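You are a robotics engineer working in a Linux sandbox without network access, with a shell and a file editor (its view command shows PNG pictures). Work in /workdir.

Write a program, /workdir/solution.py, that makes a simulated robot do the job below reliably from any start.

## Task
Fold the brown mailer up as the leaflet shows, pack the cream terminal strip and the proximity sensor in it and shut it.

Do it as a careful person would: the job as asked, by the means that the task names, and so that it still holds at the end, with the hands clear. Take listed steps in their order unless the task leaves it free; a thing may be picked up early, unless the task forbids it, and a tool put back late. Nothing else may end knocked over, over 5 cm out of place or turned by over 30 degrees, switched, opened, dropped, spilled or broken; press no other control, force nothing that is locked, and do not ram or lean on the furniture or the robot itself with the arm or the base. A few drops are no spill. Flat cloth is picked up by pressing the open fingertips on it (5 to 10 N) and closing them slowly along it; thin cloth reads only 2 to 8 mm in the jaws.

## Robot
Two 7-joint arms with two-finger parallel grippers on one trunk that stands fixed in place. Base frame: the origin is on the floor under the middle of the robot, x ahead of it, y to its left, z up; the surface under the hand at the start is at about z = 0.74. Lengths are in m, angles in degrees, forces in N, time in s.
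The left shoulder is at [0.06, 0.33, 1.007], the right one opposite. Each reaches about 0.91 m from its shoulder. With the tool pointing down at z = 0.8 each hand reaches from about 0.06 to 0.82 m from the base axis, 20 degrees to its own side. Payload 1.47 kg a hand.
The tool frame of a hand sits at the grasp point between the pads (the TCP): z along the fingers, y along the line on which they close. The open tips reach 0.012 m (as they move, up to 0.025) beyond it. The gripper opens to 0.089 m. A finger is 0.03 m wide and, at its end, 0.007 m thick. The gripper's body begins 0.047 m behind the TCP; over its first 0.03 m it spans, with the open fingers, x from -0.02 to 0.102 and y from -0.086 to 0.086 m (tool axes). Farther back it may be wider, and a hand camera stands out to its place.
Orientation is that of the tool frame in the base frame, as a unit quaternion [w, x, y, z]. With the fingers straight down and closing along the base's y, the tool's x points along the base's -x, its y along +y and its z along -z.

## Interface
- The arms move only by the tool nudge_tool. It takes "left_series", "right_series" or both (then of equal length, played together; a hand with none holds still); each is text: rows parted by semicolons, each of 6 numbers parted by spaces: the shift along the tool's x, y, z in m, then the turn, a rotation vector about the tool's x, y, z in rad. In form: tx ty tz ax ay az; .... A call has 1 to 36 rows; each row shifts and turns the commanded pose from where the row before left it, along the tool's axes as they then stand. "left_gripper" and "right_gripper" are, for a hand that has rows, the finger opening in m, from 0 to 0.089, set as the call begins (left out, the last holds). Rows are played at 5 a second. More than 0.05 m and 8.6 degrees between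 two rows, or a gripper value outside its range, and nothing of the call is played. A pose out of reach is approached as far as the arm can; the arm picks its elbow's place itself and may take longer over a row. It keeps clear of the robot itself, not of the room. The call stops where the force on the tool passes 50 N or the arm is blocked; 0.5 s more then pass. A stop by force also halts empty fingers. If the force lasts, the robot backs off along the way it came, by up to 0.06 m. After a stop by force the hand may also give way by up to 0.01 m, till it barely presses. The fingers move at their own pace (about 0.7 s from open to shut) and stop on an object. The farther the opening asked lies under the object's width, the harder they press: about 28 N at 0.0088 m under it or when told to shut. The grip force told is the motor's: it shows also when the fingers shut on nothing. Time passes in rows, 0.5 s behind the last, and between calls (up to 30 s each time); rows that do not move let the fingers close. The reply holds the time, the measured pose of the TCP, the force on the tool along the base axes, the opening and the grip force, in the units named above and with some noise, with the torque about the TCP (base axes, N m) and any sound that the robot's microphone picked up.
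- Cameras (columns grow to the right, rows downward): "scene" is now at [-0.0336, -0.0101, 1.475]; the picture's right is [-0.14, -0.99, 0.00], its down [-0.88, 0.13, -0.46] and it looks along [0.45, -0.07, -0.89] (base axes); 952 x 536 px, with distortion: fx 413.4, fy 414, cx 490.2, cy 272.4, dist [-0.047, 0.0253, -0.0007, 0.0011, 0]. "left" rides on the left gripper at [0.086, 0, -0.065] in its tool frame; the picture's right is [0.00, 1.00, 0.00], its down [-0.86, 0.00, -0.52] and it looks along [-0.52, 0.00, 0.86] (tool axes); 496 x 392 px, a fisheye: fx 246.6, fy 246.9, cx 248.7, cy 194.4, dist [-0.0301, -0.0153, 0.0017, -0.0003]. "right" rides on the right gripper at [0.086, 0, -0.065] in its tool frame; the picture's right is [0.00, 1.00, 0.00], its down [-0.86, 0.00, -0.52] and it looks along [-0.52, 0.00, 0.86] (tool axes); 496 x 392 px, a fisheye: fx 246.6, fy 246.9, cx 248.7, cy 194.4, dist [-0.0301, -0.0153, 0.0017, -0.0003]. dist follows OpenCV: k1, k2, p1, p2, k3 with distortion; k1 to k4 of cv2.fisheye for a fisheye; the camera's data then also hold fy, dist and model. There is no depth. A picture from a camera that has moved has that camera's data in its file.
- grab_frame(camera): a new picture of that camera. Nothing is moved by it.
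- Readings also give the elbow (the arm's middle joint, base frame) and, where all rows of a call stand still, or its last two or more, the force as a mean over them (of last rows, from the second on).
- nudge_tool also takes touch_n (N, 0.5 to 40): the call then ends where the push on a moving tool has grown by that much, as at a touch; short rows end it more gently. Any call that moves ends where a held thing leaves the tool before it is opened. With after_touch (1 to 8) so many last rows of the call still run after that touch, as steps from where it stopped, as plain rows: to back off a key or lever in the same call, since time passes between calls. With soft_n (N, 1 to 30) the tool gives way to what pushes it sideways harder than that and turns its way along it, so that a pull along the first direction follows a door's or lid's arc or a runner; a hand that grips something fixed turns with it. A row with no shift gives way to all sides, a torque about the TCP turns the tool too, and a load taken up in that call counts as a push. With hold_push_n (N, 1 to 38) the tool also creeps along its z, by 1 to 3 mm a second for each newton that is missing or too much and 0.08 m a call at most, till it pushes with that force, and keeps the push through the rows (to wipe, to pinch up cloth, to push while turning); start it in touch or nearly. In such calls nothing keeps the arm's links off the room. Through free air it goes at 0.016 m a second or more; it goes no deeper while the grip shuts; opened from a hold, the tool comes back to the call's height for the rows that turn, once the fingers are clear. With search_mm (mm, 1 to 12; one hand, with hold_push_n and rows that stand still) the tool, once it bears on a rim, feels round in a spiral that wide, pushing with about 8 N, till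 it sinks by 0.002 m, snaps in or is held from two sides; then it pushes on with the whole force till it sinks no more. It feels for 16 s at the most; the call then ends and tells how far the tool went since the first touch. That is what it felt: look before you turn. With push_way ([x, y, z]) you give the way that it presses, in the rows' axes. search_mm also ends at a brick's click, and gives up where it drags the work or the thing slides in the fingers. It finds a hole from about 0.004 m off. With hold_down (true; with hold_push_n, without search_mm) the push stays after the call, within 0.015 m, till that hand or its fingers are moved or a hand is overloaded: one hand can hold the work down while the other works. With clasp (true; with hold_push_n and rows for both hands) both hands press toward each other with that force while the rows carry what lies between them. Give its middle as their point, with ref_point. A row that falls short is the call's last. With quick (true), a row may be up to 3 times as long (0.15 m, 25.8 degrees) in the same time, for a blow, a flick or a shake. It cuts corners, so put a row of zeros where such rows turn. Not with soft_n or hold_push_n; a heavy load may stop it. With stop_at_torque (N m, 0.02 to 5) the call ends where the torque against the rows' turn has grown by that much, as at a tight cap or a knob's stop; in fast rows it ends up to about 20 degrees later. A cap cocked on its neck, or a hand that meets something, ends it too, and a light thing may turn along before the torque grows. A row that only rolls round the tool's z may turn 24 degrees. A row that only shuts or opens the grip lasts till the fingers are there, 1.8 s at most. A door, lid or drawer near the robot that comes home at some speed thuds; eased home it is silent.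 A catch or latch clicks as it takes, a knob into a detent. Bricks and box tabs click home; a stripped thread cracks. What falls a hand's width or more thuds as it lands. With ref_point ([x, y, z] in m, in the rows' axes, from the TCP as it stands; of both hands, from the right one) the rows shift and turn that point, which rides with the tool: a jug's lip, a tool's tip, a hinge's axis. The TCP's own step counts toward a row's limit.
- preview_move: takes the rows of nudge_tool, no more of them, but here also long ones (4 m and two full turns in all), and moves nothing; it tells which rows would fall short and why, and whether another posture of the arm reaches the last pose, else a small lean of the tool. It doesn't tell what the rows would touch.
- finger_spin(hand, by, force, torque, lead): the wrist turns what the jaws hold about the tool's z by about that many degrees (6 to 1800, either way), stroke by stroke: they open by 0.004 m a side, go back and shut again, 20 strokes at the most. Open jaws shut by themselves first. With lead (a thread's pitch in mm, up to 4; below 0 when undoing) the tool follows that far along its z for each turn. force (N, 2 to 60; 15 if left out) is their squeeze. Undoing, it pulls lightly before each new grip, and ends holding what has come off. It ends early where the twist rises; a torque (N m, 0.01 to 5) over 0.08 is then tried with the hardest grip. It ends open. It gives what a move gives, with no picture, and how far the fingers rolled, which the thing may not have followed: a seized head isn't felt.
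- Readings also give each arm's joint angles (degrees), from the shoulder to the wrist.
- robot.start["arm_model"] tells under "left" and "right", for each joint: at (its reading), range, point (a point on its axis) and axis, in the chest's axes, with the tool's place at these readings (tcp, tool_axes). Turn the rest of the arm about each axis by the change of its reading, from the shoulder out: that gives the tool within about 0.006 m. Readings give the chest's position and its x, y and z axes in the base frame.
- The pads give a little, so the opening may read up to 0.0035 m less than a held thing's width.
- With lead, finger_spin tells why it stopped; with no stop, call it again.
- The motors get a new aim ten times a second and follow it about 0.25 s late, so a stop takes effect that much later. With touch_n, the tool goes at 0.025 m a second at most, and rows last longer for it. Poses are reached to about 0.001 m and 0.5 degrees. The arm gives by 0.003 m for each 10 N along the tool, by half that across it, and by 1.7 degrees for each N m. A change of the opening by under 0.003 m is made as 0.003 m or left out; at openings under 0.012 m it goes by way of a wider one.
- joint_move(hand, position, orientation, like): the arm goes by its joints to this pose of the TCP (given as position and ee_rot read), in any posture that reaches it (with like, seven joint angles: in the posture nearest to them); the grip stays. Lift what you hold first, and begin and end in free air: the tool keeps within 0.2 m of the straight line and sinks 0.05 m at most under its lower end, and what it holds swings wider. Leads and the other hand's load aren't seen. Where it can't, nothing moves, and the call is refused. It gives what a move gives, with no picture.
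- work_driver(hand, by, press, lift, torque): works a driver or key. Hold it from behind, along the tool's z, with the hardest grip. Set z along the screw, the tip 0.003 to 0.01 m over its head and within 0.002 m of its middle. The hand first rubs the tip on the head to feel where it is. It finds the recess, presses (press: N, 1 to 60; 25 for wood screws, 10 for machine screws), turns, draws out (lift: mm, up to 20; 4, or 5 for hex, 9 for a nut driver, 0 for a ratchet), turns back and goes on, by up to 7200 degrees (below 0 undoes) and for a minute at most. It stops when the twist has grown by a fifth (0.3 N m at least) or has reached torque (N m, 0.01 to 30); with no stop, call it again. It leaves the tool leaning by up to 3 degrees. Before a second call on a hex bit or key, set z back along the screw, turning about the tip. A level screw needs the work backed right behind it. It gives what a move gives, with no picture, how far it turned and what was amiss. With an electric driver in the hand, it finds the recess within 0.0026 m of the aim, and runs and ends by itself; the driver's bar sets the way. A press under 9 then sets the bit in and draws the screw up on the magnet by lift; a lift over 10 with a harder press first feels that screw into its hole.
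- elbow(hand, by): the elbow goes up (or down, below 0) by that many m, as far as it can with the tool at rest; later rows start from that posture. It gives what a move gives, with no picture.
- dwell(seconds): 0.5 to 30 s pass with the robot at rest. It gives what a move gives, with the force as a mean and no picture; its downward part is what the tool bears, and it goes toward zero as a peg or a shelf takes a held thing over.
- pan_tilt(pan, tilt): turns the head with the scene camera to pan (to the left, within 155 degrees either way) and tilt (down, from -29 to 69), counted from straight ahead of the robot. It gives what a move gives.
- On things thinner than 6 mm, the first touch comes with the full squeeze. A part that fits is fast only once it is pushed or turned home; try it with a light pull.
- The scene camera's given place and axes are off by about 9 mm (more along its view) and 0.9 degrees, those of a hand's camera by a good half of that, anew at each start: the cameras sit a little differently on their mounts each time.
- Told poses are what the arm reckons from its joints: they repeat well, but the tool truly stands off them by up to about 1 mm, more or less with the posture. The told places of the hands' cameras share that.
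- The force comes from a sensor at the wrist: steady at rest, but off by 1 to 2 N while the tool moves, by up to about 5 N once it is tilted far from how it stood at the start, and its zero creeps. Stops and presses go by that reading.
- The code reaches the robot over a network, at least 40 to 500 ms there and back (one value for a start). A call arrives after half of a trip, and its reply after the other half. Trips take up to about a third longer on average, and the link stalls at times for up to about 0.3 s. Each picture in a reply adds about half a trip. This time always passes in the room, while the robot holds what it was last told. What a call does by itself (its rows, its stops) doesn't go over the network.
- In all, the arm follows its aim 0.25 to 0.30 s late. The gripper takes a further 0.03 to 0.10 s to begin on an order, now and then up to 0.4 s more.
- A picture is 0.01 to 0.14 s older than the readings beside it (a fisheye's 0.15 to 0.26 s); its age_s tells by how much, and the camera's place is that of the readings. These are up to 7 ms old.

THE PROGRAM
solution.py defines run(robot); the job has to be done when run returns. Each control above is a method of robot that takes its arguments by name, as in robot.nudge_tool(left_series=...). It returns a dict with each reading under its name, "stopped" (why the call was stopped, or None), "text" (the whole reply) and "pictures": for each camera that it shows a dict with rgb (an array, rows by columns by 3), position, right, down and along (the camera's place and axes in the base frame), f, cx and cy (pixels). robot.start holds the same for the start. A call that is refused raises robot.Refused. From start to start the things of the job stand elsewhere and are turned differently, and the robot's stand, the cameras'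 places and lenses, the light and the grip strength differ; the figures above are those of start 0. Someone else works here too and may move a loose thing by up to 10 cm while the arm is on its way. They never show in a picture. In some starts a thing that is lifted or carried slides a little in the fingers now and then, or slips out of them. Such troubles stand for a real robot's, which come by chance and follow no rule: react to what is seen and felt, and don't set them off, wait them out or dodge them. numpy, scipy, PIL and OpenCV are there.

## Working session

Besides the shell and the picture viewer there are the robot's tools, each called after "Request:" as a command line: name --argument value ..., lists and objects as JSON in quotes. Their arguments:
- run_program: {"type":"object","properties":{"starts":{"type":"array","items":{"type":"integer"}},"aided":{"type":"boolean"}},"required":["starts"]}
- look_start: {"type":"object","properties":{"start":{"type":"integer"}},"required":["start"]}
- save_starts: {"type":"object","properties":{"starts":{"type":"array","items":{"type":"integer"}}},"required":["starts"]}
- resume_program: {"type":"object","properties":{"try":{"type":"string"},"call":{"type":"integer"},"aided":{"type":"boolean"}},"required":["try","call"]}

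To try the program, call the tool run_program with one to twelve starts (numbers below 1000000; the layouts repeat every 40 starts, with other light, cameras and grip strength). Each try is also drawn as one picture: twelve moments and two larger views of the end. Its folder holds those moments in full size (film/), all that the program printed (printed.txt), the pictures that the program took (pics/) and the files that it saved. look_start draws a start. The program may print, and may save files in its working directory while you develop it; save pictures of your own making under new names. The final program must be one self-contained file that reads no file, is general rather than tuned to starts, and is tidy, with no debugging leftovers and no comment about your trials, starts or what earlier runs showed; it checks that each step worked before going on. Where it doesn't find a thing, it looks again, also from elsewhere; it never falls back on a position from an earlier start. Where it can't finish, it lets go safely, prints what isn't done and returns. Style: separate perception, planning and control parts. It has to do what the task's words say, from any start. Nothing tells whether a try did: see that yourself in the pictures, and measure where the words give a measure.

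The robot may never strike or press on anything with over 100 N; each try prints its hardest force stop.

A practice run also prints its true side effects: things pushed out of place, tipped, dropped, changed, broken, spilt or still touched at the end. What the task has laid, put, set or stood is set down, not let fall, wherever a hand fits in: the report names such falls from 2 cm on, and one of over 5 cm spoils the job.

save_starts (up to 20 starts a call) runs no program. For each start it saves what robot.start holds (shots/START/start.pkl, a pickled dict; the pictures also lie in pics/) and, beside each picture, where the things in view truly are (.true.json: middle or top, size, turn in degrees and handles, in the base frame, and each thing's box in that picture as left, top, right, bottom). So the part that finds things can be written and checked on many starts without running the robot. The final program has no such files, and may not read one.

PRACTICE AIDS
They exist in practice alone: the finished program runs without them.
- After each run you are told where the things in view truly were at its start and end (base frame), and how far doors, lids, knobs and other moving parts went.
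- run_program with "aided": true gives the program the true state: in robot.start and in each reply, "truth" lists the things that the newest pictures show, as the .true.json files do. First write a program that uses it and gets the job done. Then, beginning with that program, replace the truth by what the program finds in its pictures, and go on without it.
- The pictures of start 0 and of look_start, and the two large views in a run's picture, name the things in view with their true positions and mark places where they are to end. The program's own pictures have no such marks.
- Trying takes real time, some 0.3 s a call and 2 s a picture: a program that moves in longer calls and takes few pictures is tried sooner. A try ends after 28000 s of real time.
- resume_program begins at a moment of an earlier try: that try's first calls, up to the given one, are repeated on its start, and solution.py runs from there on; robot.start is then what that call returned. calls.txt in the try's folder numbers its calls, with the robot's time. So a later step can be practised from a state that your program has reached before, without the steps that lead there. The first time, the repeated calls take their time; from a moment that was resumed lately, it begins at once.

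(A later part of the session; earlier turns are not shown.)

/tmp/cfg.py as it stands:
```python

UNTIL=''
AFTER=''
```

```bash
cd /workdir; c() { cut -c1-${2:-200} | sed 's/ nudg / /; s/STOP stopped in row/STOP r/; s/(left hand)//; s/(right hand)//; s/the force on the tool chan.*//' ; }; echo == 25; sed -n '/== fold_flaps/,$p' runs/047_start25/log.txt | c
```

```text
== 25
== fold_flaps ()
299    FIND 451.1 16.2 -0.1 moved 0.1 err(0.1 0.2 -0.1) ag 1.00 cpu 0.3 lid=2 T(451 16 z0 y0.0 t0)
       PLAN right way 0 cost 5.3 [ -6. -20. -13. 129.  38.  87. -25.] cpu 0.8
       PLAN left way 0 cost 5.6 [-96. -33.  54. 123.  55. 115. -48.] cpu 0.8
       PLAN left way 0 cost 1.0 [-38.  -1.   5. 132.  63. 112.  41.] cpu 0.5
300   663s swing                      l join p[-41.3 256.5 319.5] o88.1 f[ 0.1 -0.5 -0.5] T(451 16 z0 y0.0 t0) 
301   664s set_out                    l p[-41.4 245.4 318.8] o43.9 f[-0.1 -0.6 -0.4] T(451 16 z0 y0.0 t0) 
302   666s approach                   l p[ 53.6 129.7 218.2] o43.9 f[ 0.4 -0.2 -0.1] T(451 16 z0 y0.0 t0) 
303    FIND 451.1 16.2 -0.1 moved 0.1 err(0.1 0.2 -0.1) ag 1.00 cpu 0.3 lid=2 T(451 16 z0 y0.0 t0)
304   668s approach/approach          l p[ 53.4  50.  217.7] o43.9 f[ 0.4 -0.8 -0.2] T(451 16 z0 y0.0 t0) 
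305   670s pinch                      l p[ 53.5  49.  217.7] o2.7 f[ 0.7 -0.5 -0.2] T(450 16 z0 y0.0 t0) 
306   671s pinch/set                  l p[ 56.5  49.2 217.8] o2.7 f[ 0.1 -0.5  0. ] T(450 16 z1 y0.0 t0) lid=0 
307    FIND 451.1 16.0 0.1 moved 0.5 err(1.1 0.0 0.1) ag 1.00 cpu 0.3 lid=0 T(450 16 z1 y0.0 t0)
       PLAN right way 0 cost 0.4 [  -8.   -8.  -20.  134.   61.  102. -132.] cpu 0.2
308   673s swing                      r join p[ -32.  -325.5  310.1] o88.1 f[ 0.   0.  -0.2] T(450 16 z1 y0.0 t0) 
309   675s swing                      r join p[ -41.7 -260.8  317.6] o87.7 f[0.  0.  0.3] T(451 16 z1 y0.0 t0) tuck=-0 
310   676s set_out                    r p[ -41.8 -252.   315.8] o56.1 f[0.  0.2 0.1] T(451 16 z1 y0.0 t0) 
311   678s fold_wing                  r p[ 107.9 -160.   133.2] o56.1 f[0.2 0.3 0.1] T(451 16 z1 y0.0 t0) 
312   686s fold_wing/bend             r p[ 52.3 -56.8 123.1] o56.1 f[-0.4 -1.1 -0.5] T(450 17 z0 y0.0 t0) rw=131 
313   687s fold_wing                  r p[ 48.9 -47.9 122.7] o36.0 f[-0.7 -0.7 -0.2] T(452 16 z0 y1.0 t0) rw=144 
314   688s fold_wing                  r p[ 50.9 -48.1 123. ] o24.5 f[-1.4  0.3  0.1] T(452 16 z0 y1.0 t0) rw=152 
315   690s fold_wing                  r p[ 52.4 -48.  123.1] o13.6 f[0.1 0.7 0.1] T(452 16 z0 y1.0 t0) rw=163 
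316   696s fold_flaps/bend            l p[ 18.9  49.2 151.9] o3.1 f[-1.9  0.3 -0.4] T(455 17 z1 y0.0 t0) lw=-5 tuck=120 strip(456 39 z11 y0 t0) 
317   709s fold_flaps                 l dwel p[ 18.7  49.4 151.7] o3.1 f[-1.1  0.3 -0.3] T(455 17 z1 y0.0 t0) 
318   712s fold_flaps/ease            l p[ 13.8  49.5 187.4] o3.1 f[ 0.2 -0.7 -0.6] T(453 17 z1 y0.0 t0) lw=-1 tuck=73 
319   713s let_go                     l p[ 13.9  49.3 187.4] o29.9 f[ 0.4 -0.7 -0.6] T(453 17 z0 y0.0 t0) tuck=71 
320   715s let_go/leave               l p[ 14.9 139.6 186.1] o29.9 f[-0.2 -0.6 -0.4] T(453 17 z1 y0.0 t0) 
321   716s go_home                    l p[-31.7 244.9 319.4] o29.9 f[ 0.1 -0.5  0.4] T(453 17 z1 y0.0 t0) 
       PLAN left way 0 cost 0.4 [ -27.   -5.   -5.  131.   60.  107. -134.] cpu 0.2
322   719s swing                      l join p[-40.8 247.  315.1] o29.9 f[-0.1 -1.  -0.2] T(453 17 z0 y-1.0 t0) 
323   721s set_out                    l p[-40.8 250.1 315.7] o56.1 f[ 0.1 -1.1  0. ] T(453 17 z0 y-1.0 t0) 
324   723s fold_wing                  l p[109.7 161.3 132.5] o56.1 f[-0.2 -0.6  0. ] T(453 18 z0 y-1.0 t0) 
325   731s fold_wing/bend             l p[ 55.2  63.3 122.8] o57.1 f[-1.8 10.7  2.3] T(435 -8 z0 y18.0 t0) lw=11 rw=172 strip(424 8 z11 y19 t0) sensor(438 -34 z15 y16 t0) 
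326   733s fold_wing                  l p[ 53.9  57.4 122.4] o36.4 f[ 0.4 13.7  2.3] T(438 -12 z0 y15.0 t0) strip(428 4 z11 y16 t0) sensor(440 -39 z15 y13 t0) 
327   734s fold_wing                  l p[ 55.5  55.4 122.4] o23.5 f[0.7 9.6 0.1] T(440 -13 z1 y12.0 t0) lid=-2 lw=14 
328   735s fold_wing                  l p[ 55.4  53.1 122.5] o15.3 f[ 0.8  7.  -0.1] T(442 -14 z0 y10.0 t0) lw=16 strip(432 4 z11 y11 t0) 
329   737s let_go                     r p[ 51.4 -48.2 122.5] o24.1 f[ 0.1  0.4 -0.3] T(445 -22 z0 y12.0 t0) lid=-1 lw=11 rw=164 strip(435 -5 z11 y12 t0) sensor(441 -49 z15 y7 t0) 
330   739s let_go/leave               r p[  55.5 -160.3  145.7] o24.1 f[ 0.2  0.3 -0.1] T(456 -76 z0 y3.0 t0) rw=126 strip(449 -54 z11 y1 t0) sensor(442 -93 z15 y-15 t0) 
331   741s go_home                    r p[ -40.3 -249.1  314.9] o23.5 f[ 0.2 -0.  -0.1] T(439 -110 z0 y-13.0 t0) rw=103 tuck=59 strip(437 -85 z11 y-16 t0) sensor(416 -122 z15 y-34 t0) 
       PLAN right way 0 cost 5.5 [-10. -19. -10. 129.  39.  88. -26.] cpu 0.9
332   744s swing                      r join p[ -41.7 -288.5  301.8] o23.5 f[ 0.   0.1 -0.3] T(439 -110 z0 y-13.0 t0) 
333   746s set_out                    r p[ -41.7 -289.   302.3] o0.0 f[0.2 0.2 0. ] T(439 -110 z0 y-13.0 t0) 
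334   748s approach                   r p[-32.7 -86.9 130.6] o0.0 f[-0.7 -1.3  3.2] T(460 -66 z0 y-19.0 t0) lid=5 tuck=109 strip(459 -41 z11 y-20 t0) sensor(435 -81 z15 y-38 t0) 
335    FIND 460.7 -66.6 -18.5 moved 120.4 err(0.7 -0.6 0.5) ag 0.95 cpu 0.8 lid=6 T(460 -66 z0 y-19.0 t0)
336   751s go_home                    r p[  18.1 -212.5  300.7] o0.0 f[ 0.2  0.1 -0.2] T(460 -66 z0 y-19.0 t0) lid=1 tuck=71 
337    FIND 460.8 -66.4 -18.4 moved 0.5 err(0.8 -0.4 0.6) ag 0.95 cpu 0.3 lid=3 T(460 -66 z0 y-19.0 t0)
       PLAN right way 0 cost 3.7 [-20. -25.  -0. 135.  46.  77. -16.] cpu 0.8
338   753s swing                      r join p[  49.3 -206.5  302.3] o0.0 f[ 0.2  0.2 -0.4] T(460 -66 z0 y-19.0 t0) 
339   754s set_out                    r p[  49.1 -206.3  302.3] o0.0 f[ 0.   0.2 -0.3] T(460 -66 z0 y-19.0 t0) 
340   756s approach                   r p[-32.6 -87.8 129.9] o0.0 f[ 0.3  0.2 -0.1] T(460 -66 z0 y-19.0 t0) 
341    FIND 460.8 -66.5 -18.5 moved 0.3 err(0.8 -0.5 0.5) ag 0.95 cpu 0.3 lid=3 T(460 -66 z0 y-19.0 t0)
342   758s approach/approach          r p[-32.2 -87.4  82. ] o0.0 f[ 0.1  0.3 -0.1] T(460 -66 z0 y-19.0 t0) 
343   760s hold_down/touch            r p[-31.7 -86.9  69.3] o0.0 f[0.2 0.1 0.6] T(460 -66 z0 y-18.0 t0) STOP r 8 : 
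344   762s hold_down                  r p[-31.4 -86.4  68.3] o0.0 f[-2.5 -0.2 10.9] T(460 -66 z0 y-18.0 t0) 
345    FIND 461.2 -66.0 -18.4 moved 1.0 err(1.2 0.0 -0.4) ag 0.95 cpu 0.3 lid=3 T(460 -66 z0 y-18.0 t0)
346   763s let_go                     l p[  0.3 137.7 123.5] o24.5 f[ 0.1 -0.5 -0.5] T(460 -66 z0 y-18.0 t0) 
347   766s let_go/leave               l p[-33.4 244.3 145.5] o24.5 f[ 0.5 -0.8 -0.7] T(460 -66 z0 y-18.0 t0) 
348   768s go_home                    l p[-153.5  295.8  313.9] o24.5 f[ 0.3 -0.4 -0.7] T(461 -66 z0 y-18.0 t0) 
== done fold_flaps call 348 T(461 -66 z0 y-18.0 t0) F=90 B=90 lfe=90 rfe=90 lbe=90 rbe=90 lo=90 ro=90 lt=85 rt=88 li=94 ri=92 lw=11 rw=103 tuck=71
== shut ()
349    FIND 461.7 -65.9 -18.3 moved 0.6 err(0.7 0.1 -0.3) ag 0.95 cpu 0.3 lid=3 T(461 -66 z0 y-18.0 t0)
       PLAN left way 0 cost 3.3 [-68. -31.  45. 120.  14.  90.  42.] cpu 0.4
350   772s swing                      l join p[-221.5  430.3  295.8] o24.5 f[ 0.1 -0.5 -0.4] T(461 -66 z0 y-18.0 t0) 
351   774s set_out                    l p[-221.3  430.3  298.2] o50.3 f[-0.1 -0.3 -0.1] T(461 -66 z0 y-18.0 t0) 
352   780s shut/approach              l p[ 46.1  26.5 197.8] o50.3 f[ 0.1 -0.3 -0.2] T(461 -66 z0 y-18.0 t0) 
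353   784s shut/bend                  l p[ 37.5  25.8 149.7] o50.7 f[-0.4 -0.7  2.1] T(461 -66 z0 y-18.0 t0) tuck=109 
354   790s shut/lower                 l p[-27.1  26.4  82.5] o47.9 f[-0.4 -0.8  2.3] T(461 -66 z0 y-18.0 t0) lt=95 li=85 lid=61 lw=-6 tuck=115 
355   790s shut                       r p[-33.1 -88.3  78.1] o0.0 f[ 0.1  0.3 -0.3] T(461 -66 z0 y-18.0 t0) 
356   793s shut/approach              r p[-18.8 -50.8 117.7] o0.0 f[-0.3  0.4  0. ] T(462 -67 z0 y-18.0 t0) tuck=113 
357   796s shut/take over             r p[-32.5 -51.1  90.6] o0.0 f[2.6 1.  3.6] T(463 -68 z1 y-19.0 t0) lid=74 lw=-15 tuck=111 strip(462 -42 z11 y-21 t0) 
358   797s let_go                     l p[-27.6  25.1  84.2] o61.2 f[ 0.1 -2.8  1.3] T(460 -66 z0 y-18.0 t0) tuck=108 strip(459 -41 z11 y-19 t0) 
359   799s let_go/leave               l p[-75.3  45.2 156.5] o61.5 f[-0.  -0.6 -0.6] T(458 -65 z0 y-18.0 t0) tuck=100 strip(457 -38 z11 y-19 t0) 
360   802s go_home                    l p[-112.2  431.9  303.1] o61.5 f[-0.2 -0.9 -0.1] T(458 -65 z0 y-18.0 t0) 
361   805s shut/press                 r p[-37.  -51.7  76.8] o0.0 f[ 0.2 -0.2  3.1] T(457 -65 z0 y-18.0 t0) lid=83 tuck=96 sensor(432 -80 z21 y-38 t17) STOP r 13 : the fo
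362   817s shut                       r dwel p[-36.6 -51.5  76.8] o0.0 f[-0.5 -0.1  3.9] T(457 -65 z0 y-18.0 t0) 
363   819s let_go/leave               r p[-38.  -49.8 116.7] o0.0 f[ 0.5  0.1 -0.3] T(457 -65 z1 y-18.0 t0) lid=79 lw=-19 tuck=98 sensor(436 -83 z15 y-39 t0) 
364   821s go_home                    r p[  47.6 -239.4  298.6] o0.0 f[ 0.3 -0.  -0.4] T(457 -65 z1 y-18.0 t0) 
366   822s look                       r dwel p[  47.8 -239.   298.3] o0.0 f[ 0.3  0.3 -0.3] T(457 -65 z1 y-18.0 t0) 
367    FIND 455.1 -63.8 -18.1 moved 7.3 err(-1.9 1.2 -0.1) ag 0.94 cpu 0.4 lid=83 T(457 -65 z1 y-18.0 t0)
== done shut call 367 T(457 -65 z1 y-18.0 t0) F=89 B=91 lfe=90 rfe=90 lbe=90 rbe=90 lo=90 ro=90 lt=95 rt=88 li=84 ri=92 lid=79 lw=-19 rw=103 tuck=98
```

```bash
cd /workdir; c() { cut -c1-${2:-200} | sed 's/ nudg / /; s/STOP stopped in row/STOP r/; s/(left hand)//; s/(right hand)//; s/the force on the tool chan.*//' ; }; echo == 13; sed -n '/== fold_flaps/,$p' runs/047_start13/log.txt | c | head -36;  echo == 20; sed -n '/== fold_flaps/,$p' runs/047_start20/log.txt | c | head -42
```

```text
== 13
== fold_flaps ()
305    FIND 471.9 -72.3 -1.7 moved 0.1 err(0.9 -1.3 0.3) ag 0.94 cpu 0.3 lid=3 T(471 -71 z0 y-2.0 t0)
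       PLAN right way 0 cost 5.3 [  5. -14. -34. 121.  32.  93. -31.] cpu 0.8
       PLAN left way 0 cost 3.1 [ 11. -24. -18. 133.  38.  79. -18.] cpu 0.8
       PLAN right way 0 cost 1.2 [-31.   5. -11. 125.  60. 117.  39.] cpu 0.5
306   706s swing                      r join p[ -40.7 -331.8  309.7] o88.5 f[0.3 0.5 0. ] T(471 -71 z0 y-2.0 t0) 
307   709s swing                      r join p[ -50.  -262.1  319.3] o88.5 f[ 1.  -0.4  0.5] T(471 -71 z0 y-2.0 t0) 
308   711s set_out                    r p[ -50.  -250.8  318.6] o43.5 f[ 1.  -0.5  0.6] T(471 -71 z0 y-2.0 t0) 
309   712s approach                   r p[  52.4 -130.3  217.5] o43.5 f[ 1.  -0.3  0.6] T(471 -71 z0 y-2.0 t0) 
310    FIND 471.7 -72.3 -1.8 moved 0.3 err(0.7 -1.3 0.2) ag 0.94 cpu 0.3 lid=3 T(471 -71 z0 y-2.0 t0)
311   715s approach/approach          r p[ 51.7 -50.6 218.2] o43.5 f[ 1.1 -0.2  0.6] T(471 -71 z0 y-2.0 t0) 
312   716s pinch                      r p[ 51.4 -49.3 218.2] o3.3 f[ 1.1 -0.2  0.9] T(470 -72 z0 y-2.0 t0) 
313   717s pinch/set                  r p[ 56.4 -49.5 218.1] o2.7 f[ 0.7 -0.8  3.4] T(470 -72 z0 y-2.0 t0) 
314    FIND 471.7 -72.3 -1.7 moved 0.1 err(1.7 -0.3 0.3) ag 0.95 cpu 0.3 lid=1 T(470 -72 z0 y-2.0 t0)
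       PLAN left way 0 cost 0.4 [   2.  -12.  -19.  139.   66.   95. -130.] cpu 0.2
315   720s swing                      l join p[-64.3 319.4 310.2] o87.6 f[-0.4 -0.2 -0.7] T(471 -71 z1 y-2.0 t0) tuck=0 
316   722s swing                      l join p[-73.1 255.3 317.6] o87.6 f[-0.8 -0.3 -1.2] T(471 -71 z1 y-1.0 t0) 
317   724s set_out                    l p[-73.2 246.4 315.6] o55.5 f[-0.7 -0.  -1.3] T(471 -71 z1 y-1.0 t0) 
318   726s fold_wing                  l p[107.4 161.8 131.6] o55.5 f[-0.5 -0.1 -1. ] T(471 -71 z1 y-1.0 t0) 
319   734s fold_wing/bend             l p[ 52.6  58.1 121.8] o56.1 f[-1.6  1.7 -1.6] T(470 -73 z1 y-1.0 t0) lid=-0 lw=132 
320   735s fold_wing                  l p[ 49.1  49.8 121.6] o36.0 f[-1.1  1.4 -1.3] T(471 -73 z0 y-2.0 t0) lw=145 
321   736s fold_wing                  l p[ 50.9  48.4 121.4] o24.3 f[-2.6 -0.4 -1. ] T(471 -72 z1 y-2.0 t0) lw=154 
322   737s fold_wing                  l p[ 52.4  49.5 122. ] o15.6 f[-2.5 -0.5 -1.1] T(471 -72 z0 y-2.0 t0) lw=161 
323   745s fold_flaps/bend            r p[ 19.4 -50.6 151.4] o2.7 f[ 0.6 -2.2  0.9] T(478 -73 z1 y-2.0 t0) lid=2 rw=-3 tuck=119 strip(474 -50 z11 y178 t0) sensor(468 -97 z15 y-1 t0) 
324   757s fold_flaps                 r dwel p[ 19.2 -50.5 151.5] o2.7 f[ 0.5 -2.7  1. ] T(478 -73 z1 y-2.0 t0) 
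325   760s fold_flaps/ease            r p[ 13.5 -50.1 186.8] o2.7 f[ 1.4 -0.8  0.6] T(476 -73 z1 y-2.0 t0) rw=-1 tuck=72 strip(471 -50 z11 y177 t0) sensor(464 -97 z15 y-2 t0) 
326   762s let_go                     r p[ 13.8 -49.8 186.9] o30.0 f[ 1.2 -0.5  0.7] T(476 -72 z0 y-2.0 t0) lid=1 tuck=70 
327   763s let_go/leave               r p[  14.2 -139.7  186. ] o30.0 f[ 0.9 -0.5  0.7] T(476 -73 z1 y-2.0 t0) 
328   766s go_home                    r p[ -39.7 -249.4  318.6] o30.0 f[ 1.2 -0.5  0.5] T(475 -73 z0 y-1.0 t0) 
       PLAN right way 0 cost 0.4 [ -28.    1.  -12.  124.   56.  112. -136.] cpu 0.2
329   770s swing                      r join p[ -49.7 -252.7  314.9] o30.0 f[ 1.1 -0.5  0.3] T(475 -73 z0 y-1.0 t0) lw=159 
330   771s set_out                    r p[ -49.7 -255.7  315.6] o56.1 f[ 1.1 -0.5  0.3] T(475 -73 z0 y-1.0 t0) 
331   773s fold_wing                  r p[ 107.4 -159.3  132.7] o56.1 f[ 1.3 -0.6  0.4] T(475 -73 z0 y-1.0 t0) 
332   781s fold_wing/bend             r p[ 52.6 -61.6 123.3] o56.7 f[ -0.8 -10.3   1.8] T(455 -45 z0 y-21.0 t0) lid=-1 lw=172 rw=2 strip(457 -18 z11 y158 t0) sensor(431 -61 z15 y-23 t0) 
333   782s fold_wing                  r p[ 50.4 -57.4 123.1] o36.9 f[ -1.  -16.7   2.8] T(459 -42 z0 y-19.0 t0) rw=6 strip(460 -15 z11 y161 t0) sensor(436 -58 z15 y-20 t0) 
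334   784s fold_wing                  r p[ 52.2 -56.2 123.5] o24.3 f[ -1.  -14.6   2.4] T(462 -42 z0 y-16.0 t0) rw=10 sensor(439 -60 z15 y-17 t0) 
== 20
== fold_flaps ()
319    FIND 444.5 -41.9 0.0 moved 0.1 err(1.5 0.1 0.0) ag 1.00 cpu 0.3 lid=3 T(443 -42 z0 y0.0 t0)
       PLAN right way 0 cost 6.5 [ 76. -84. -61. 124. -28.  88.  32.] cpu 0.8
       PLAN left way 0 cost 4.2 [  4. -22. -17. 131.  38.  82. -21.] cpu 0.8
       PLAN right way 0 cost 1.2 [-34.   2.  -3. 128.  61. 114.  40.] cpu 0.5
320   823s swing                      r join p[ -26.6 -330.6  309.3] o87.9 f[-0.8 -0.2  0.3] T(443 -42 z0 y0.0 t0) 
321   826s swing                      r join p[ -33.8 -259.3  319. ] o87.9 f[-1.7 -0.3  0.3] T(443 -42 z0 y0.0 t0) 
322   829s set_out                    r p[ -34.3 -249.8  318. ] o43.9 f[-1.9 -0.3  0.3] T(443 -42 z0 y0.0 t0) 
323   831s approach                   r p[  53.2 -132.   217.8] o43.9 f[-2.1 -0.4  0.7] T(443 -42 z0 y0.0 t0) 
324    FIND 444.5 -41.8 0.0 moved 0.1 err(1.5 0.2 0.0) ag 1.00 cpu 0.3 lid=3 T(443 -42 z0 y0.0 t0)
325   834s approach/approach          r p[ 52.5 -52.8 217.5] o43.9 f[-2.  -0.3  0.3] T(443 -42 z0 y0.0 t0) 
326   836s pinch                      r p[ 52.4 -51.2 217.6] o3.1 f[-1.8 -0.4  0.2] T(443 -42 z1 y0.0 t0) 
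327   837s pinch/set                  r p[ 56.3 -51.3 217.7] o2.9 f[-2.2 -0.2  3.2] T(443 -42 z1 y0.0 t0) lid=0 
328    FIND 444.6 -41.9 0.1 moved 0.3 err(1.6 0.1 0.1) ag 1.00 cpu 0.3 lid=1 T(443 -42 z1 y0.0 t0)
       PLAN left way 0 cost 0.4 [ -10.  -11.  -13.  137.   65.   99. -131.] cpu 0.2
329   841s swing                      l join p[-24.1 322.2 309.2] o87.6 f[-0.  -0.3 -0.6] T(444 -41 z1 y0.0 t0) 
330   843s swing                      l join p[-33.8 256.8 317.1] o87.6 f[1.2 0.3 0.1] T(444 -41 z1 y0.0 t0) 
331   845s set_out                    l p[-33.9 247.9 315.1] o55.6 f[0.7 0.4 0.2] T(444 -41 z1 y0.0 t0) 
332   848s fold_wing                  l p[109.  160.3 133.1] o55.6 f[1.1 0.3 0.5] T(444 -41 z1 y0.0 t0) 
333   856s fold_wing/bend             l p[ 54.1  57.  122.7] o55.6 f[0.4 2.1 0.2] T(442 -43 z1 y1.0 t0) lw=136 
334   857s fold_wing                  l p[ 50.3  48.5 123. ] o35.9 f[0.1 1.7 0.2] T(444 -42 z0 y0.0 t0) lw=148 
335   858s fold_wing                  l p[ 51.7  47.7 122.9] o23.9 f[-0.8  0.   0.3] T(444 -42 z1 y0.0 t0) lw=156 
336   860s fold_wing                  l p[ 52.9  48.  122.7] o15.6 f[-0.6 -0.1  0.4] T(444 -42 z0 y0.0 t0) lw=163 
337   867s fold_flaps/bend            r p[ 18.9 -52.2 150.9] o3.1 f[-2.6 -0.4  0.5] T(454 -43 z1 y1.0 t0) lid=4 tuck=117 strip(454 -20 z11 y0 t0) sensor(457 -66 z15 y1 t0) 
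338   880s fold_flaps                 r dwel p[ 18.7 -52.2 150.8] o3.1 f[-2.7 -0.4  0.6] T(454 -43 z1 y1.0 t0) 
339   884s fold_flaps/ease            r p[ 13.8 -52.3 187.1] o2.9 f[-0.8 -0.7  0.5] T(451 -43 z1 y0.0 t0) lid=2 tuck=71 strip(451 -20 z12 y0 t0) sensor(453 -66 z16 y0 t0) 
340   885s let_go                     r p[ 13.9 -52.  187.2] o29.9 f[-1.9 -0.5  0.5] T(450 -44 z0 y1.0 t0) lid=-0 lw=160 tuck=70 
341   887s let_go/leave               r p[  13.6 -139.6  185.5] o29.9 f[-2.  -0.3  0.5] T(450 -44 z1 y1.0 t0) strip(448 -21 z11 y1 t0) 
342   889s go_home                    r p[ -26.2 -249.4  319.8] o29.9 f[-2.  -0.3  0.7] T(450 -44 z1 y1.0 t0) 
       PLAN right way 0 cost 0.4 [ -23.   -1.  -13.  127.   57.  110. -136.] cpu 0.2
343   893s swing                      r join p[ -35.7 -251.   314.6] o29.9 f[-1.6 -0.5  0.6] T(450 -44 z1 y1.0 t0) 
344   894s set_out                    r p[ -35.6 -254.2  315.4] o55.9 f[-1.5 -0.5  0.6] T(450 -44 z1 y1.0 t0) 
345   897s fold_wing                  r p[ 107.5 -159.9  133.4] o55.9 f[-1.4 -0.6  1. ] T(450 -44 z1 y1.0 t0) 
346   905s fold_wing/bend             r p[ 54.1 -60.  122.8] o57.2 f[-0.3 -5.6  0.4] T(433 -12 z1 y-13.0 t0) lid=-3 lw=172 rw=27 strip(436 14 z11 y-12 t0) sensor(426 -34 z15 y-10 t0) 
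347   906s fold_wing                  r p[ 51.1 -53.3 123.3] o37.2 f[ 0.5 -7.7  1.4] T(433 -11 z0 y-13.0 t0) 
348   908s fold_wing                  r p[ 53.1 -53.2 123.5] o24.7 f[ 0.1 -8.1  1.5] T(434 -10 z0 y-12.0 t0) rw=18 
349   910s fold_wing                  r p[ 54.  -53.2 123.4] o14.3 f[-0.2 -7.7  1.6] T(434 -10 z0 y-11.0 t0) rw=15 
350   911s let_go                     l p[ 53.7  48.3 122.8] o23.9 f[ 0.9 -0.2 -0.2] T(439 -3 z1 y-14.0 t0) lid=-0 lw=165 strip(442 22 z11 y-12 t0) sensor(431 -25 z15 y-9 t0) 
351   914s let_go/leave               l p[ 54.1 160.6 145.8] o23.9 f[ 1.1 -0.   0.4] T(454 61 z1 y2.0 t0) lw=142 rw=13 strip(450 86 z11 y7 t0) sensor(446 26 z15 y14 t0) 
352   917s go_home                    l p[-31.9 243.8 314.7] o23.7 f[1.3 0.2 0.1] T(420 156 z0 y26.0 t0) lw=103 tuck=56 strip(412 149 z11 y29 t0) sensor(434 84 z15 y26 t0) 
       PLAN left way 0 cost 4.1 [-15. -21.  -1. 131.  43.  87. -25.] cpu 0.8
353   921s swing                      l join p[-33.5 283.1 302.5] o23.7 f[ 0.8 -0.4 -0.3] T(420 156 z0 y26.0 t0) 
```

```bash
cd /workdir; cat > dev/c <<'E'
#!/bin/bash
cut -c1-${1:-200} | sed 's/ nudg / /; s/STOP stopped in row/STOP r/; s/ (left hand)//; s/ (right hand)//; s/: the force on the tool chan.*//; s/: the fo.*//; s/  */ /g'
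E
chmod +x dev/c; echo == 8; tail -32 runs/047_start8/log.txt | dev/c; echo == 6;  sed -n '/== pack/,$p' runs/047_start6/log.txt | tail -n +22 | grep -v " look \| swing \|FIND" | dev/c 170; echo == 16; tail -4 runs/047_start16/log.txt | dev/c
```

```text
== 8
156 415s go_home l p[-56.2 335. 296.1] o35.9 f[ 0.1 -0.2 0.4] T(436 -74 z1 y-6.0 t0) 
157 FIND 437.3 -72.9 -5.8 moved 1.0 err(1.3 1.1 0.2) ag 0.97 cpu 0.3 back=91 T(436 -74 z1 y-6.0 t0)
 PLAN left way 0 cost 1.7 [ 80. -84. -64. 141. -28. 59. -144.] cpu 0.3
158 419s swing l join p[-40.3 308. 299.9] o35.9 f[0.3 0. 0.4] T(436 -74 z1 y-6.0 t0) 
159 422s swing l join p[-40.9 266.9 305.9] o35.9 f[0.4 0.1 0.6] T(436 -74 z1 y-6.0 t0) 
160 423s set_out l p[-41. 267. 306.] o0.0 f[0.4 0.1 0.5] T(436 -74 z1 y-6.0 t0) 
161 426s roll_in r p[ 51. -84.5 204.4] o2.9 f[ 0.3 -0.1 1. ] T(436 -76 z21 y-6.0 t13) ro=13 
162 428s roll_in/approach l p[ -5.1 254.5 48.4] o0.0 f[0.2 0.2 0.5] T(436 -76 z21 y-6.0 t13) 
163 430s roll_in/under l p[ -5.7 191.5 52.9] o0.0 f[0.3 0.3 0.1] T(435 -76 z21 y-6.0 t13) lo=4 lt=2 li=2 
164 432s roll_in r p[ 51.9 -40.9 196.9] o2.9 f[ 0.4 -1.7 4.5] T(433 -74 z1 y-6.0 t0) B=87 lo=28 lt=8 li=7 lid=4 
165 435s roll_in/raise l p[ -5.7 139.4 98.8] o0.0 f[0.3 0.7 0.6] T(432 -74 z0 y-6.0 t0) lbe=86 lo=63 
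166 436s roll_in l p[ -5.7 160.7 75.1] o59.5 f[0.6 1.1 0.3] T(432 -74 z1 y-6.0 t0) lt=6 
167 441s roll_in/over l p[-4.5 69.3 58.7] o59.5 f[-0. 1. 1.9] T(431 -74 z0 y-6.0 t0) lfe=90 lbe=90 lo=90 lt=79 li=11 
168 452s roll_in l dwel p[-4.6 69.3 58.7] o59.5 f[0.8 0.4 1.6] T(431 -74 z0 y-6.0 t0) 
169 453s roll_in l p[-4.9 68.7 43.6] o59.5 f[0.4 0.2 2.4] T(431 -74 z0 y-6.0 t0) lt=93 li=14 tuck=2 
170 454s roll_in l p[-4.8 69.5 40.2] o54.9 f[ 0.5 -1.2 2. ] T(432 -73 z0 y-6.0 t0) lt=95 li=19 
171 456s roll_in l p[-4.9 71.5 36.3] o47.6 f[0. 0.8 3. ] T(432 -73 z0 y-6.0 t0) lt=97 li=26 
172 457s roll_in l p[-5.2 73.6 31.2] o42.1 f[-0.1 -0.4 1.5] T(432 -73 z1 y-6.0 t0) li=35 STOP r 2: the held thing left the tool; 
173 458s roll_in l p[-5.1 74.6 30.3] o42.1 f[-0.3 -0.7 2.7] T(432 -73 z1 y-6.0 t0) 
174 459s roll_in l p[-4.8 78.1 26.2] o35.1 f[-0.5 -1.1 2.4] T(432 -73 z1 y-7.0 t0) lt=99 li=48 
175 461s roll_in l p[-4.9 81.6 23.5] o30.4 f[ 0.4 -1.3 1.6] T(432 -73 z1 y-7.0 t0) li=56 lid=3 
176 462s roll_in l p[-5.1 83.2 23.7] o24.7 f[ 0.3 -2.6 1.7] T(432 -72 z1 y-7.0 t0) li=61 
177 463s roll_in l p[-4.6 86.3 25.1] o22.1 f[ 0.4 -2.5 2.3] T(432 -71 z1 y-7.0 t0) lt=91 li=73 
178 465s roll_in l p[-5.5 89.8 26.5] o14.8 f[ 0. -1.4 1.9] T(432 -71 z1 y-7.0 t1) lt=73 li=101 
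179 466s roll_in l p[-4.6 89.8 25.9] o18.5 f[0.3 0.2 0.4] T(431 -73 z1 y-6.0 t0) 
180 467s roll_in l p[-4.7 89.6 26.3] o10.4 f[-0.2 -0.1 1. ] T(431 -73 z1 y-6.0 t0) lt=69 li=109 
181 468s roll_in l p[-4.5 90. 26.1] o21.6 f[0.1 0.1 0.4] T(431 -73 z1 y-6.0 t0) 
182 469s roll_in l p[-4.6 89.6 87.5] o21.6 f[0.4 0. 0.2] T(431 -73 z1 y-6.0 t0) 
183 471s roll_in/clear l p[-14.7 90. 83. ] o0.0 f[0.1 0.3 0.6] T(431 -73 z1 y-6.0 t0) 
184 473s roll_in/press l p[-14.1 88.9 70.1] o0.0 f[ 0.2 -0.1 1.2] T(432 -73 z1 y-6.0 t0) STOP r 9
185 474s let_go/leave l p[-15.7 91. 112.3] o0.0 f[0.2 0.1 0.5] T(432 -74 z1 y-6.0 t0) 
186 477s go_home l p[-40.7 381.5 297.1] o0.0 f[ 0.1 -0.1 0.5] T(432 -74 z1 y-6.0 t0) ro=1 
== 6
265 670s lay_in/touch l p[ 0.5 22.7 9.9] o30.0 f[0.3 0.2 1.3] T(430 12 z0 y7.0 t0) strip(424 35 z11 y-174 t0) STOP r 8: the
266 672s lay_in l p[ 0.4 22.7 10.6] o38.7 f[0.2 0.3 0.6] T(430 12 z0 y7.0 t0) 
267 674s lay_in/leave l p[-10.8 23.6 118.8] o38.7 f[ 0.3 -0.2 0. ] T(430 12 z0 y7.0 t0) 
270 678s pack/inspect l p[ 92.3 -0.3 266.7] o88.5 f[-0.1 0.3 0.4] T(430 12 z0 y7.0 t0) 
273 683s go_home l p[ 50.5 392.3 308.6] o88.5 f[ 0.7 -0.3 0.8] T(430 12 z0 y7.0 t0) 
 PART proximity sensor score 0.90 at 378 -372 253 err(-0.5 0.5 0.0) local [ -97.7 -376.3]
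 PLAN right way 0 cost 1.3 [ 33. -28. -29. 124. -24. 86. -62.] cpu 0.3
277 690s set_out r p[ -77.2 -409.5 299.1] o58.0 f[-0.5 0.8 -0.1] T(430 12 z0 y7.0 t0) 
278 692s pick_up/hover r p[ -95.4 -370.5 123.7] o58.0 f[-0.5 1. 0.2] T(430 12 z0 y7.0 t0) 
 PART proximity sensor score 0.84 at 378 -374 253 err(0.5 -0.5 0.0) local [ -96.9 -377.4]
281 696s pick_up r p[ -95. -371.6 38.9] o58.0 f[ 0.1 0.5 -0.2] T(430 12 z0 y7.0 t0) 
284 700s pick_up r p[ -95.1 -371.9 8.9] o58.0 f[-0. 0.5 0.3] T(430 12 z0 y7.0 t0) 
285 701s pick_up r p[ -95.3 -372.5 5.5] o27.5 f[-0. 0.5 -0.1] T(430 12 z0 y7.0 t0) 
286 703s lay_in r p[ -95.6 -372.7 92.8] o27.5 f[-0.2 0.7 -0.7] T(430 12 z0 y7.0 t0) sensor(377 -373 z100 y-108 t1) 
289 706s lay_in r p[ -69.1 -350.9 92.9] o0.0 f[-0.4 0.6 0. ] T(430 12 z0 y7.0 t0) sensor(425 -466 z14 y125 t55) STOP r 7 (righ
290 707s lay_in r p[ -69. -350.9 106.1] o0.0 f[-0.3 0.4 -0.1] T(430 12 z0 y7.0 t0) 
291 712s pack/inspect r p[ 93.2 -0.3 266. ] o87.5 f[-0.7 0.4 0.1] T(430 12 z0 y7.0 t0) 
294 716s go_home r p[ -39.1 -380.8 308.7] o87.5 f[-0.2 0.9 0. ] T(430 12 z0 y7.0 t0) 
 PART proximity sensor score 0.52 at 380 -452 180 err(-43.0 15.5 51.0) local [-104.7 -456.1]
 PLAN right way 0 cost 0.4 [ 10. -26. -14. 125. -6. 80. 82.] cpu 0.1
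298 725s set_out r p[ -65.7 -382.7 307.1] o87.5 f[-0.4 0.2 -0.2] T(430 12 z0 y7.0 t0) 
299 727s find_part/view 330 r p[ 0.8 -329.6 270.3] o87.5 f[-0.3 0.3 0.2] T(430 12 z0 y7.0 t0) 
 PART proximity sensor score 0.60 at 390 -425 126 err(-32.7 43.2 -3.0) local [ -91.3 -429.8]
302 731s find_part/view 200 r p[ 0.2 -199.5 270.4] o87.5 f[-0.2 0.5 0.1] T(430 12 z0 y7.0 t0) 
 PART proximity sensor score 0.46 at 177 -466 34 err(-246.2 2.4 85.5) local [-308.1 -445.8]
305 735s go_home r p[ -67.1 -381.8 307.9] o88.0 f[-0.3 0.3 0.5] T(430 12 z0 y7.0 t0) 
 PLAN left way 0 cost 0.4 [ 33. -30. -35. 124. -17. 82. 101.] cpu 0.1
307 741s set_out l p[ 23.2 392.1 308. ] o88.5 f[ 0.4 0.4 -0.1] T(430 12 z0 y7.0 t0) 
308 742s find_part/view 330 l p[ -0.6 329.8 269.4] o88.5 f[0.5 0. 0.1] T(430 12 z0 y7.0 t0) 
 PART proximity sensor score 0.39 at 189 496 90 err(-233.7 964.1 -39.0) local [-185.4 508.1]
311 747s find_part/view 200 l p[ -0.1 199.6 270.7] o88.5 f[ 0.4 0.5 -0.3] T(430 12 z0 y7.0 t0) 
 PART proximity sensor score 0.47 at 699 497 204 err(275.7 964.9 75.5) local [320.7 450.5]
314 752s go_home l p[ 23.1 391.4 307.6] o88.5 f[0.3 0.3 0. ] T(430 12 z0 y7.0 t0) 
== 16
263 634s go_home l p[-58.5 390.9 307.2] o88.4 f[1.4 0.2 0. ] T(492 -1 z0 y0.0 t0) 
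264 FIND 491.5 -1.9 -0.6 moved 0.1 err(-0.5 -0.9 -0.6) ag 1.00 cpu 0.3 lid=3 T(492 -1 z0 y0.0 t0)
 PART proximity sensor score 0.82 at 622 -268 292 err(-1.5 3.5 2.5) local [ 133.8 -264.2]
 PLAN right way 0 cost 36.8 [-110. -65. 52. 116. 50. 120. 8.] cpu 0.2
```

```bash
cd /workdir; wc -l src/*.py; cat dev/b.sh; cat src/a_geometry.py src/b_mailer.py
```

```text
  107 src/a_geometry.py
  100 src/b_mailer.py
  279 src/c_perception.py
  309 src/d_ways.py
  183 src/e_postures.py
  132 src/f_control.py
  480 src/g_job.py
 1590 total
#!/bin/bash
# b.sh final | b.sh [until] [run after]
cd /workdir
if [ "$1" = final ]; then cat src/[a-z]_*.py > solution.py; else
python3 - "$@" <<'PY' > /tmp/cfg.py
import sys,pickle,base64
a=sys.argv[1:]+['']*3
print('\nUNTIL=%r\nAFTER=%r'%(a[0],a[2]))
if a[2]:
    model,st=pickle.load(open('runs/%s/states.pkl'%a[1],'rb'))
    print('STATE=%r'%base64.b64encode(pickle.dumps((model,st[a[2]])))); print('resume at call',st[a[2]][0],file=sys.stderr)
PY
cat src/[a-z]_*.py /tmp/cfg.py dev/hook.py > solution.py; fi
python3 -m py_compile solution.py
"""Folds a die-cut mailer, packs two parts in it and shuts it, with two arms.

Lengths are in mm and angles in degrees; a pose is a 4 x 4 matrix. The mailer's frame lies on the
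table under the middle of its floor, x toward the lid, y to the left. A side is +1 (left) or -1 (right).
"""
import re
from dataclasses import dataclass, field, replace

import cv2
import numpy as np
from scipy.optimize import least_squares
from scipy.spatial.transform import Rotation

LEFT, RIGHT = 1, -1
NAME = {LEFT: "left", RIGHT: "right"}
TABLE_Z = 740.0


class Failed(Exception):
    """A step did not work and cannot be put right."""


# ======================================================================================
# Geometry
# ======================================================================================

def cos_sin(angle):
    return np.cos(np.radians(angle)), np.sin(np.radians(angle))


def turn(axis, angle):
    x, y, z = axis
    cross = np.array([[0, -z, y], [z, 0, -x], [-y, x, 0]], float)
    c, s = cos_sin(angle)
    return np.eye(3) + s * cross + (1 - c) * cross @ cross


def rx(angle):
    return turn((1, 0, 0), angle)


def ry(angle):
    return turn((0, 1, 0), angle)


def rz(angle):
    return turn((0, 0, 1), angle)


def rotvec(rotation):
    return Rotation.from_matrix(rotation).as_rotvec()


def pose_of(position=(0, 0, 0), rotation=np.eye(3)):
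    pose = np.eye(4)
    pose[:3, :3], pose[:3, 3] = rotation, position
    return pose


def about(point, rotation):
    """The motion that turns space about a point."""
    return pose_of(point - rotation @ point, rotation)


def shifted(pose, shift):
    return pose_of(shift) @ pose


def apply(pose, points):
    return np.asarray(points, float) @ pose[:3, :3].T + pose[:3, 3]


def within(points, frame, half_x, half_y):
    """Which points lie, seen from above, in a rectangle round a frame's origin."""
    return (abs((points[..., :2] - frame[:2, 3]) @ frame[:2, :2]) < (half_x, half_y)).all(axis=-1)


def gap(a, b):
    """Distance and angle between two poses."""
    return np.linalg.norm(b[:3, 3] - a[:3, 3]), np.degrees(np.linalg.norm(rotvec(a[:3, :3].T @ b[:3, :3])))


def blend(a, b, share):
    rotation = Rotation.from_rotvec(share * rotvec(a[:3, :3].T @ b[:3, :3])).as_matrix()
    return pose_of(a[:3, 3] + share * (b[:3, 3] - a[:3, 3]), a[:3, :3] @ rotation)


def densify(start, poses, step, angle_step):
    """The way from start through the poses, in steps no longer than those given."""
    way = []
    for pose in poses:
        distance, angle = gap(start, pose)
        count = max(1, int(np.ceil(max(distance / step, angle / angle_step) - 1e-6)))
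        way += [blend(start, pose, (i + 1) / count) for i in range(count)]
        start = pose
    return way


def span(first, last, step):
    """Even steps from just after first up to last."""
    return np.linspace(first, last, max(1, int(np.ceil(abs(last - first) / step))) + 1)[1:]


def resample(polygon, step):
    corners = np.asarray(polygon, float)
    return np.vstack([a + np.outer(span(0, 1, step / np.linalg.norm(b - a)), b - a)
                      for a, b in zip(corners, np.roll(corners, -1, axis=0))])


# ======================================================================================
# The mailer
# ======================================================================================

CARD = 3.0
HALF_DEPTH, HALF_WIDTH = 56.5, 93.3
BACK_HEIGHT, SIDE_HEIGHT = 62.8, 67.0
EAR_Y, WING_Y = 90.0, 82.0
FRONT_EDGE, TUCK_CREASE, TUCK_EDGE = 117.4, 229.0, 284.7


def cutting_plan():
    """Each panel of the flat blank: its parent, a point and the axis of its crease, its outline."""
    def mirrored(half):
        return half + [(x, -y) for x, y in reversed(half)]

    lid_x = HALF_DEPTH + BACK_HEIGHT
    front = [(-HALF_DEPTH, EAR_Y), (-FRONT_EDGE, EAR_Y), (-FRONT_EDGE, 10), (-FRONT_EDGE + 7, 7), (-FRONT_EDGE + 10, 1)]
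    tuck = [(TUCK_CREASE, 76.7), (262, 76.7), (273, 73.5), (281, 65), (TUCK_EDGE, 53)]
    ear = [(59.5, EAR_Y), (59.5, 141), (100.5, 141), (113.8, 117.3), (116.2, EAR_Y)]
    wing = [(122, WING_Y), (124, 90), (128, 99), (135.5, 109), (148, 120.5), (168, 134.7), (202.5, 134.7), (220.5, WING_Y)]
    inner = [(52.5, 163.2), (49.3, 222.7), (39, 222.7), (37, 226), (21, 226), (19, 222.7)]
    plan = {
        "floor": (None, None, None, mirrored([(-HALF_DEPTH, HALF_WIDTH), (HALF_DEPTH, HALF_WIDTH)])),
        "front": ("floor", (-HALF_DEPTH, 0), (0, 1), mirrored(front)),
        "back": ("floor", (HALF_DEPTH, 0), (0, -1), mirrored([(HALF_DEPTH, EAR_Y), (lid_x, EAR_Y)])),
        "lid": ("back", (lid_x, 0), (0, -1), mirrored([(lid_x, WING_Y), (TUCK_CREASE, WING_Y)])),
        "tuck": ("lid", (TUCK_CREASE, 0), (0, -1), mirrored(tuck)),
    }
    for side, name in NAME.items():
        for part, parent, outline in (
                ("front ear", "front", [(-x, y) for x, y in ear]),
                ("back ear", "back", ear),
                ("wing", "lid", wing),
                ("outer", "floor", [(-56.3, HALF_WIDTH), (-56.3, 156.3), (56.3, 156.3), (56.3, HALF_WIDTH)]),
                ("top", name + " outer", [(-53, 156.3), (-53, 163.2), (53, 163.2), (53, 156.3)]),
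                ("inner", name + " top", inner + [(-x, y) for x, y in reversed(inner)])):
            crease = (0, side * outline[0][1])
            plan[f"{name} {part}"] = (parent, crease, (side, 0), [(x, side * y) for x, y in outline])
    return plan


PANELS = cutting_plan()
RIMS = {name: resample(panel[3], 5.0) for name, panel in PANELS.items()}


def panel_poses(folds):
    """Where each panel of the flat blank gets to, in the mailer's frame, with the creases so bent."""
    poses = {"floor": np.eye(4)}
    for name, (parent, point, axis, _) in PANELS.items():
        if parent:
            poses[name] = poses[parent] @ about(np.array([*point, CARD / 2]), turn((*axis, 0), folds.get(name, 0)))
    return poses


@dataclass(frozen=True)
class Mailer:
    """Where the mailer lies and how far each of its creases is bent."""
    x: float
    y: float
    yaw: float
    folds: dict = field(default_factory=dict)

    @property
    def frame(self):
        return pose_of((self.x, self.y, TABLE_Z), rz(self.yaw))

    def folded(self, folds):
        return replace(self, folds={**self.folds, **folds})

    def rims(self, heights=(0, CARD)):
        """The outline of each panel, at these depths in the card, as loops of points."""
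        frame = self.frame
        return [apply(frame @ pose, np.c_[RIMS[name], np.full(len(RIMS[name]), height)])
                for name, pose in panel_poses(self.folds).items() for height in heights]


# ======================================================================================
# The parts
# ======================================================================================

@dataclass(frozen=True)
class Part:
    """A part to be packed: its size, where along it to grip, its side of the mailer, and how it looks.

    The looks are stretches along the part, each with its two ends, its width and its tint.
    """
    name: str
    length: float
    width: float
    height: float
    grip_at: float
    side: int
    looks: tuple


PARTS = (Part("terminal strip", 88, 30, 16, 0, LEFT, ((-44, 44, 32, 0.11),)),
         Part("proximity sensor", 71, 28, 24, -6, RIGHT, ((-35, -28, 18, 0.4), (-28, 19, 20, 0.08), (19, 26, 15, 0.3), (26, 36, 12, 0.08))))
```

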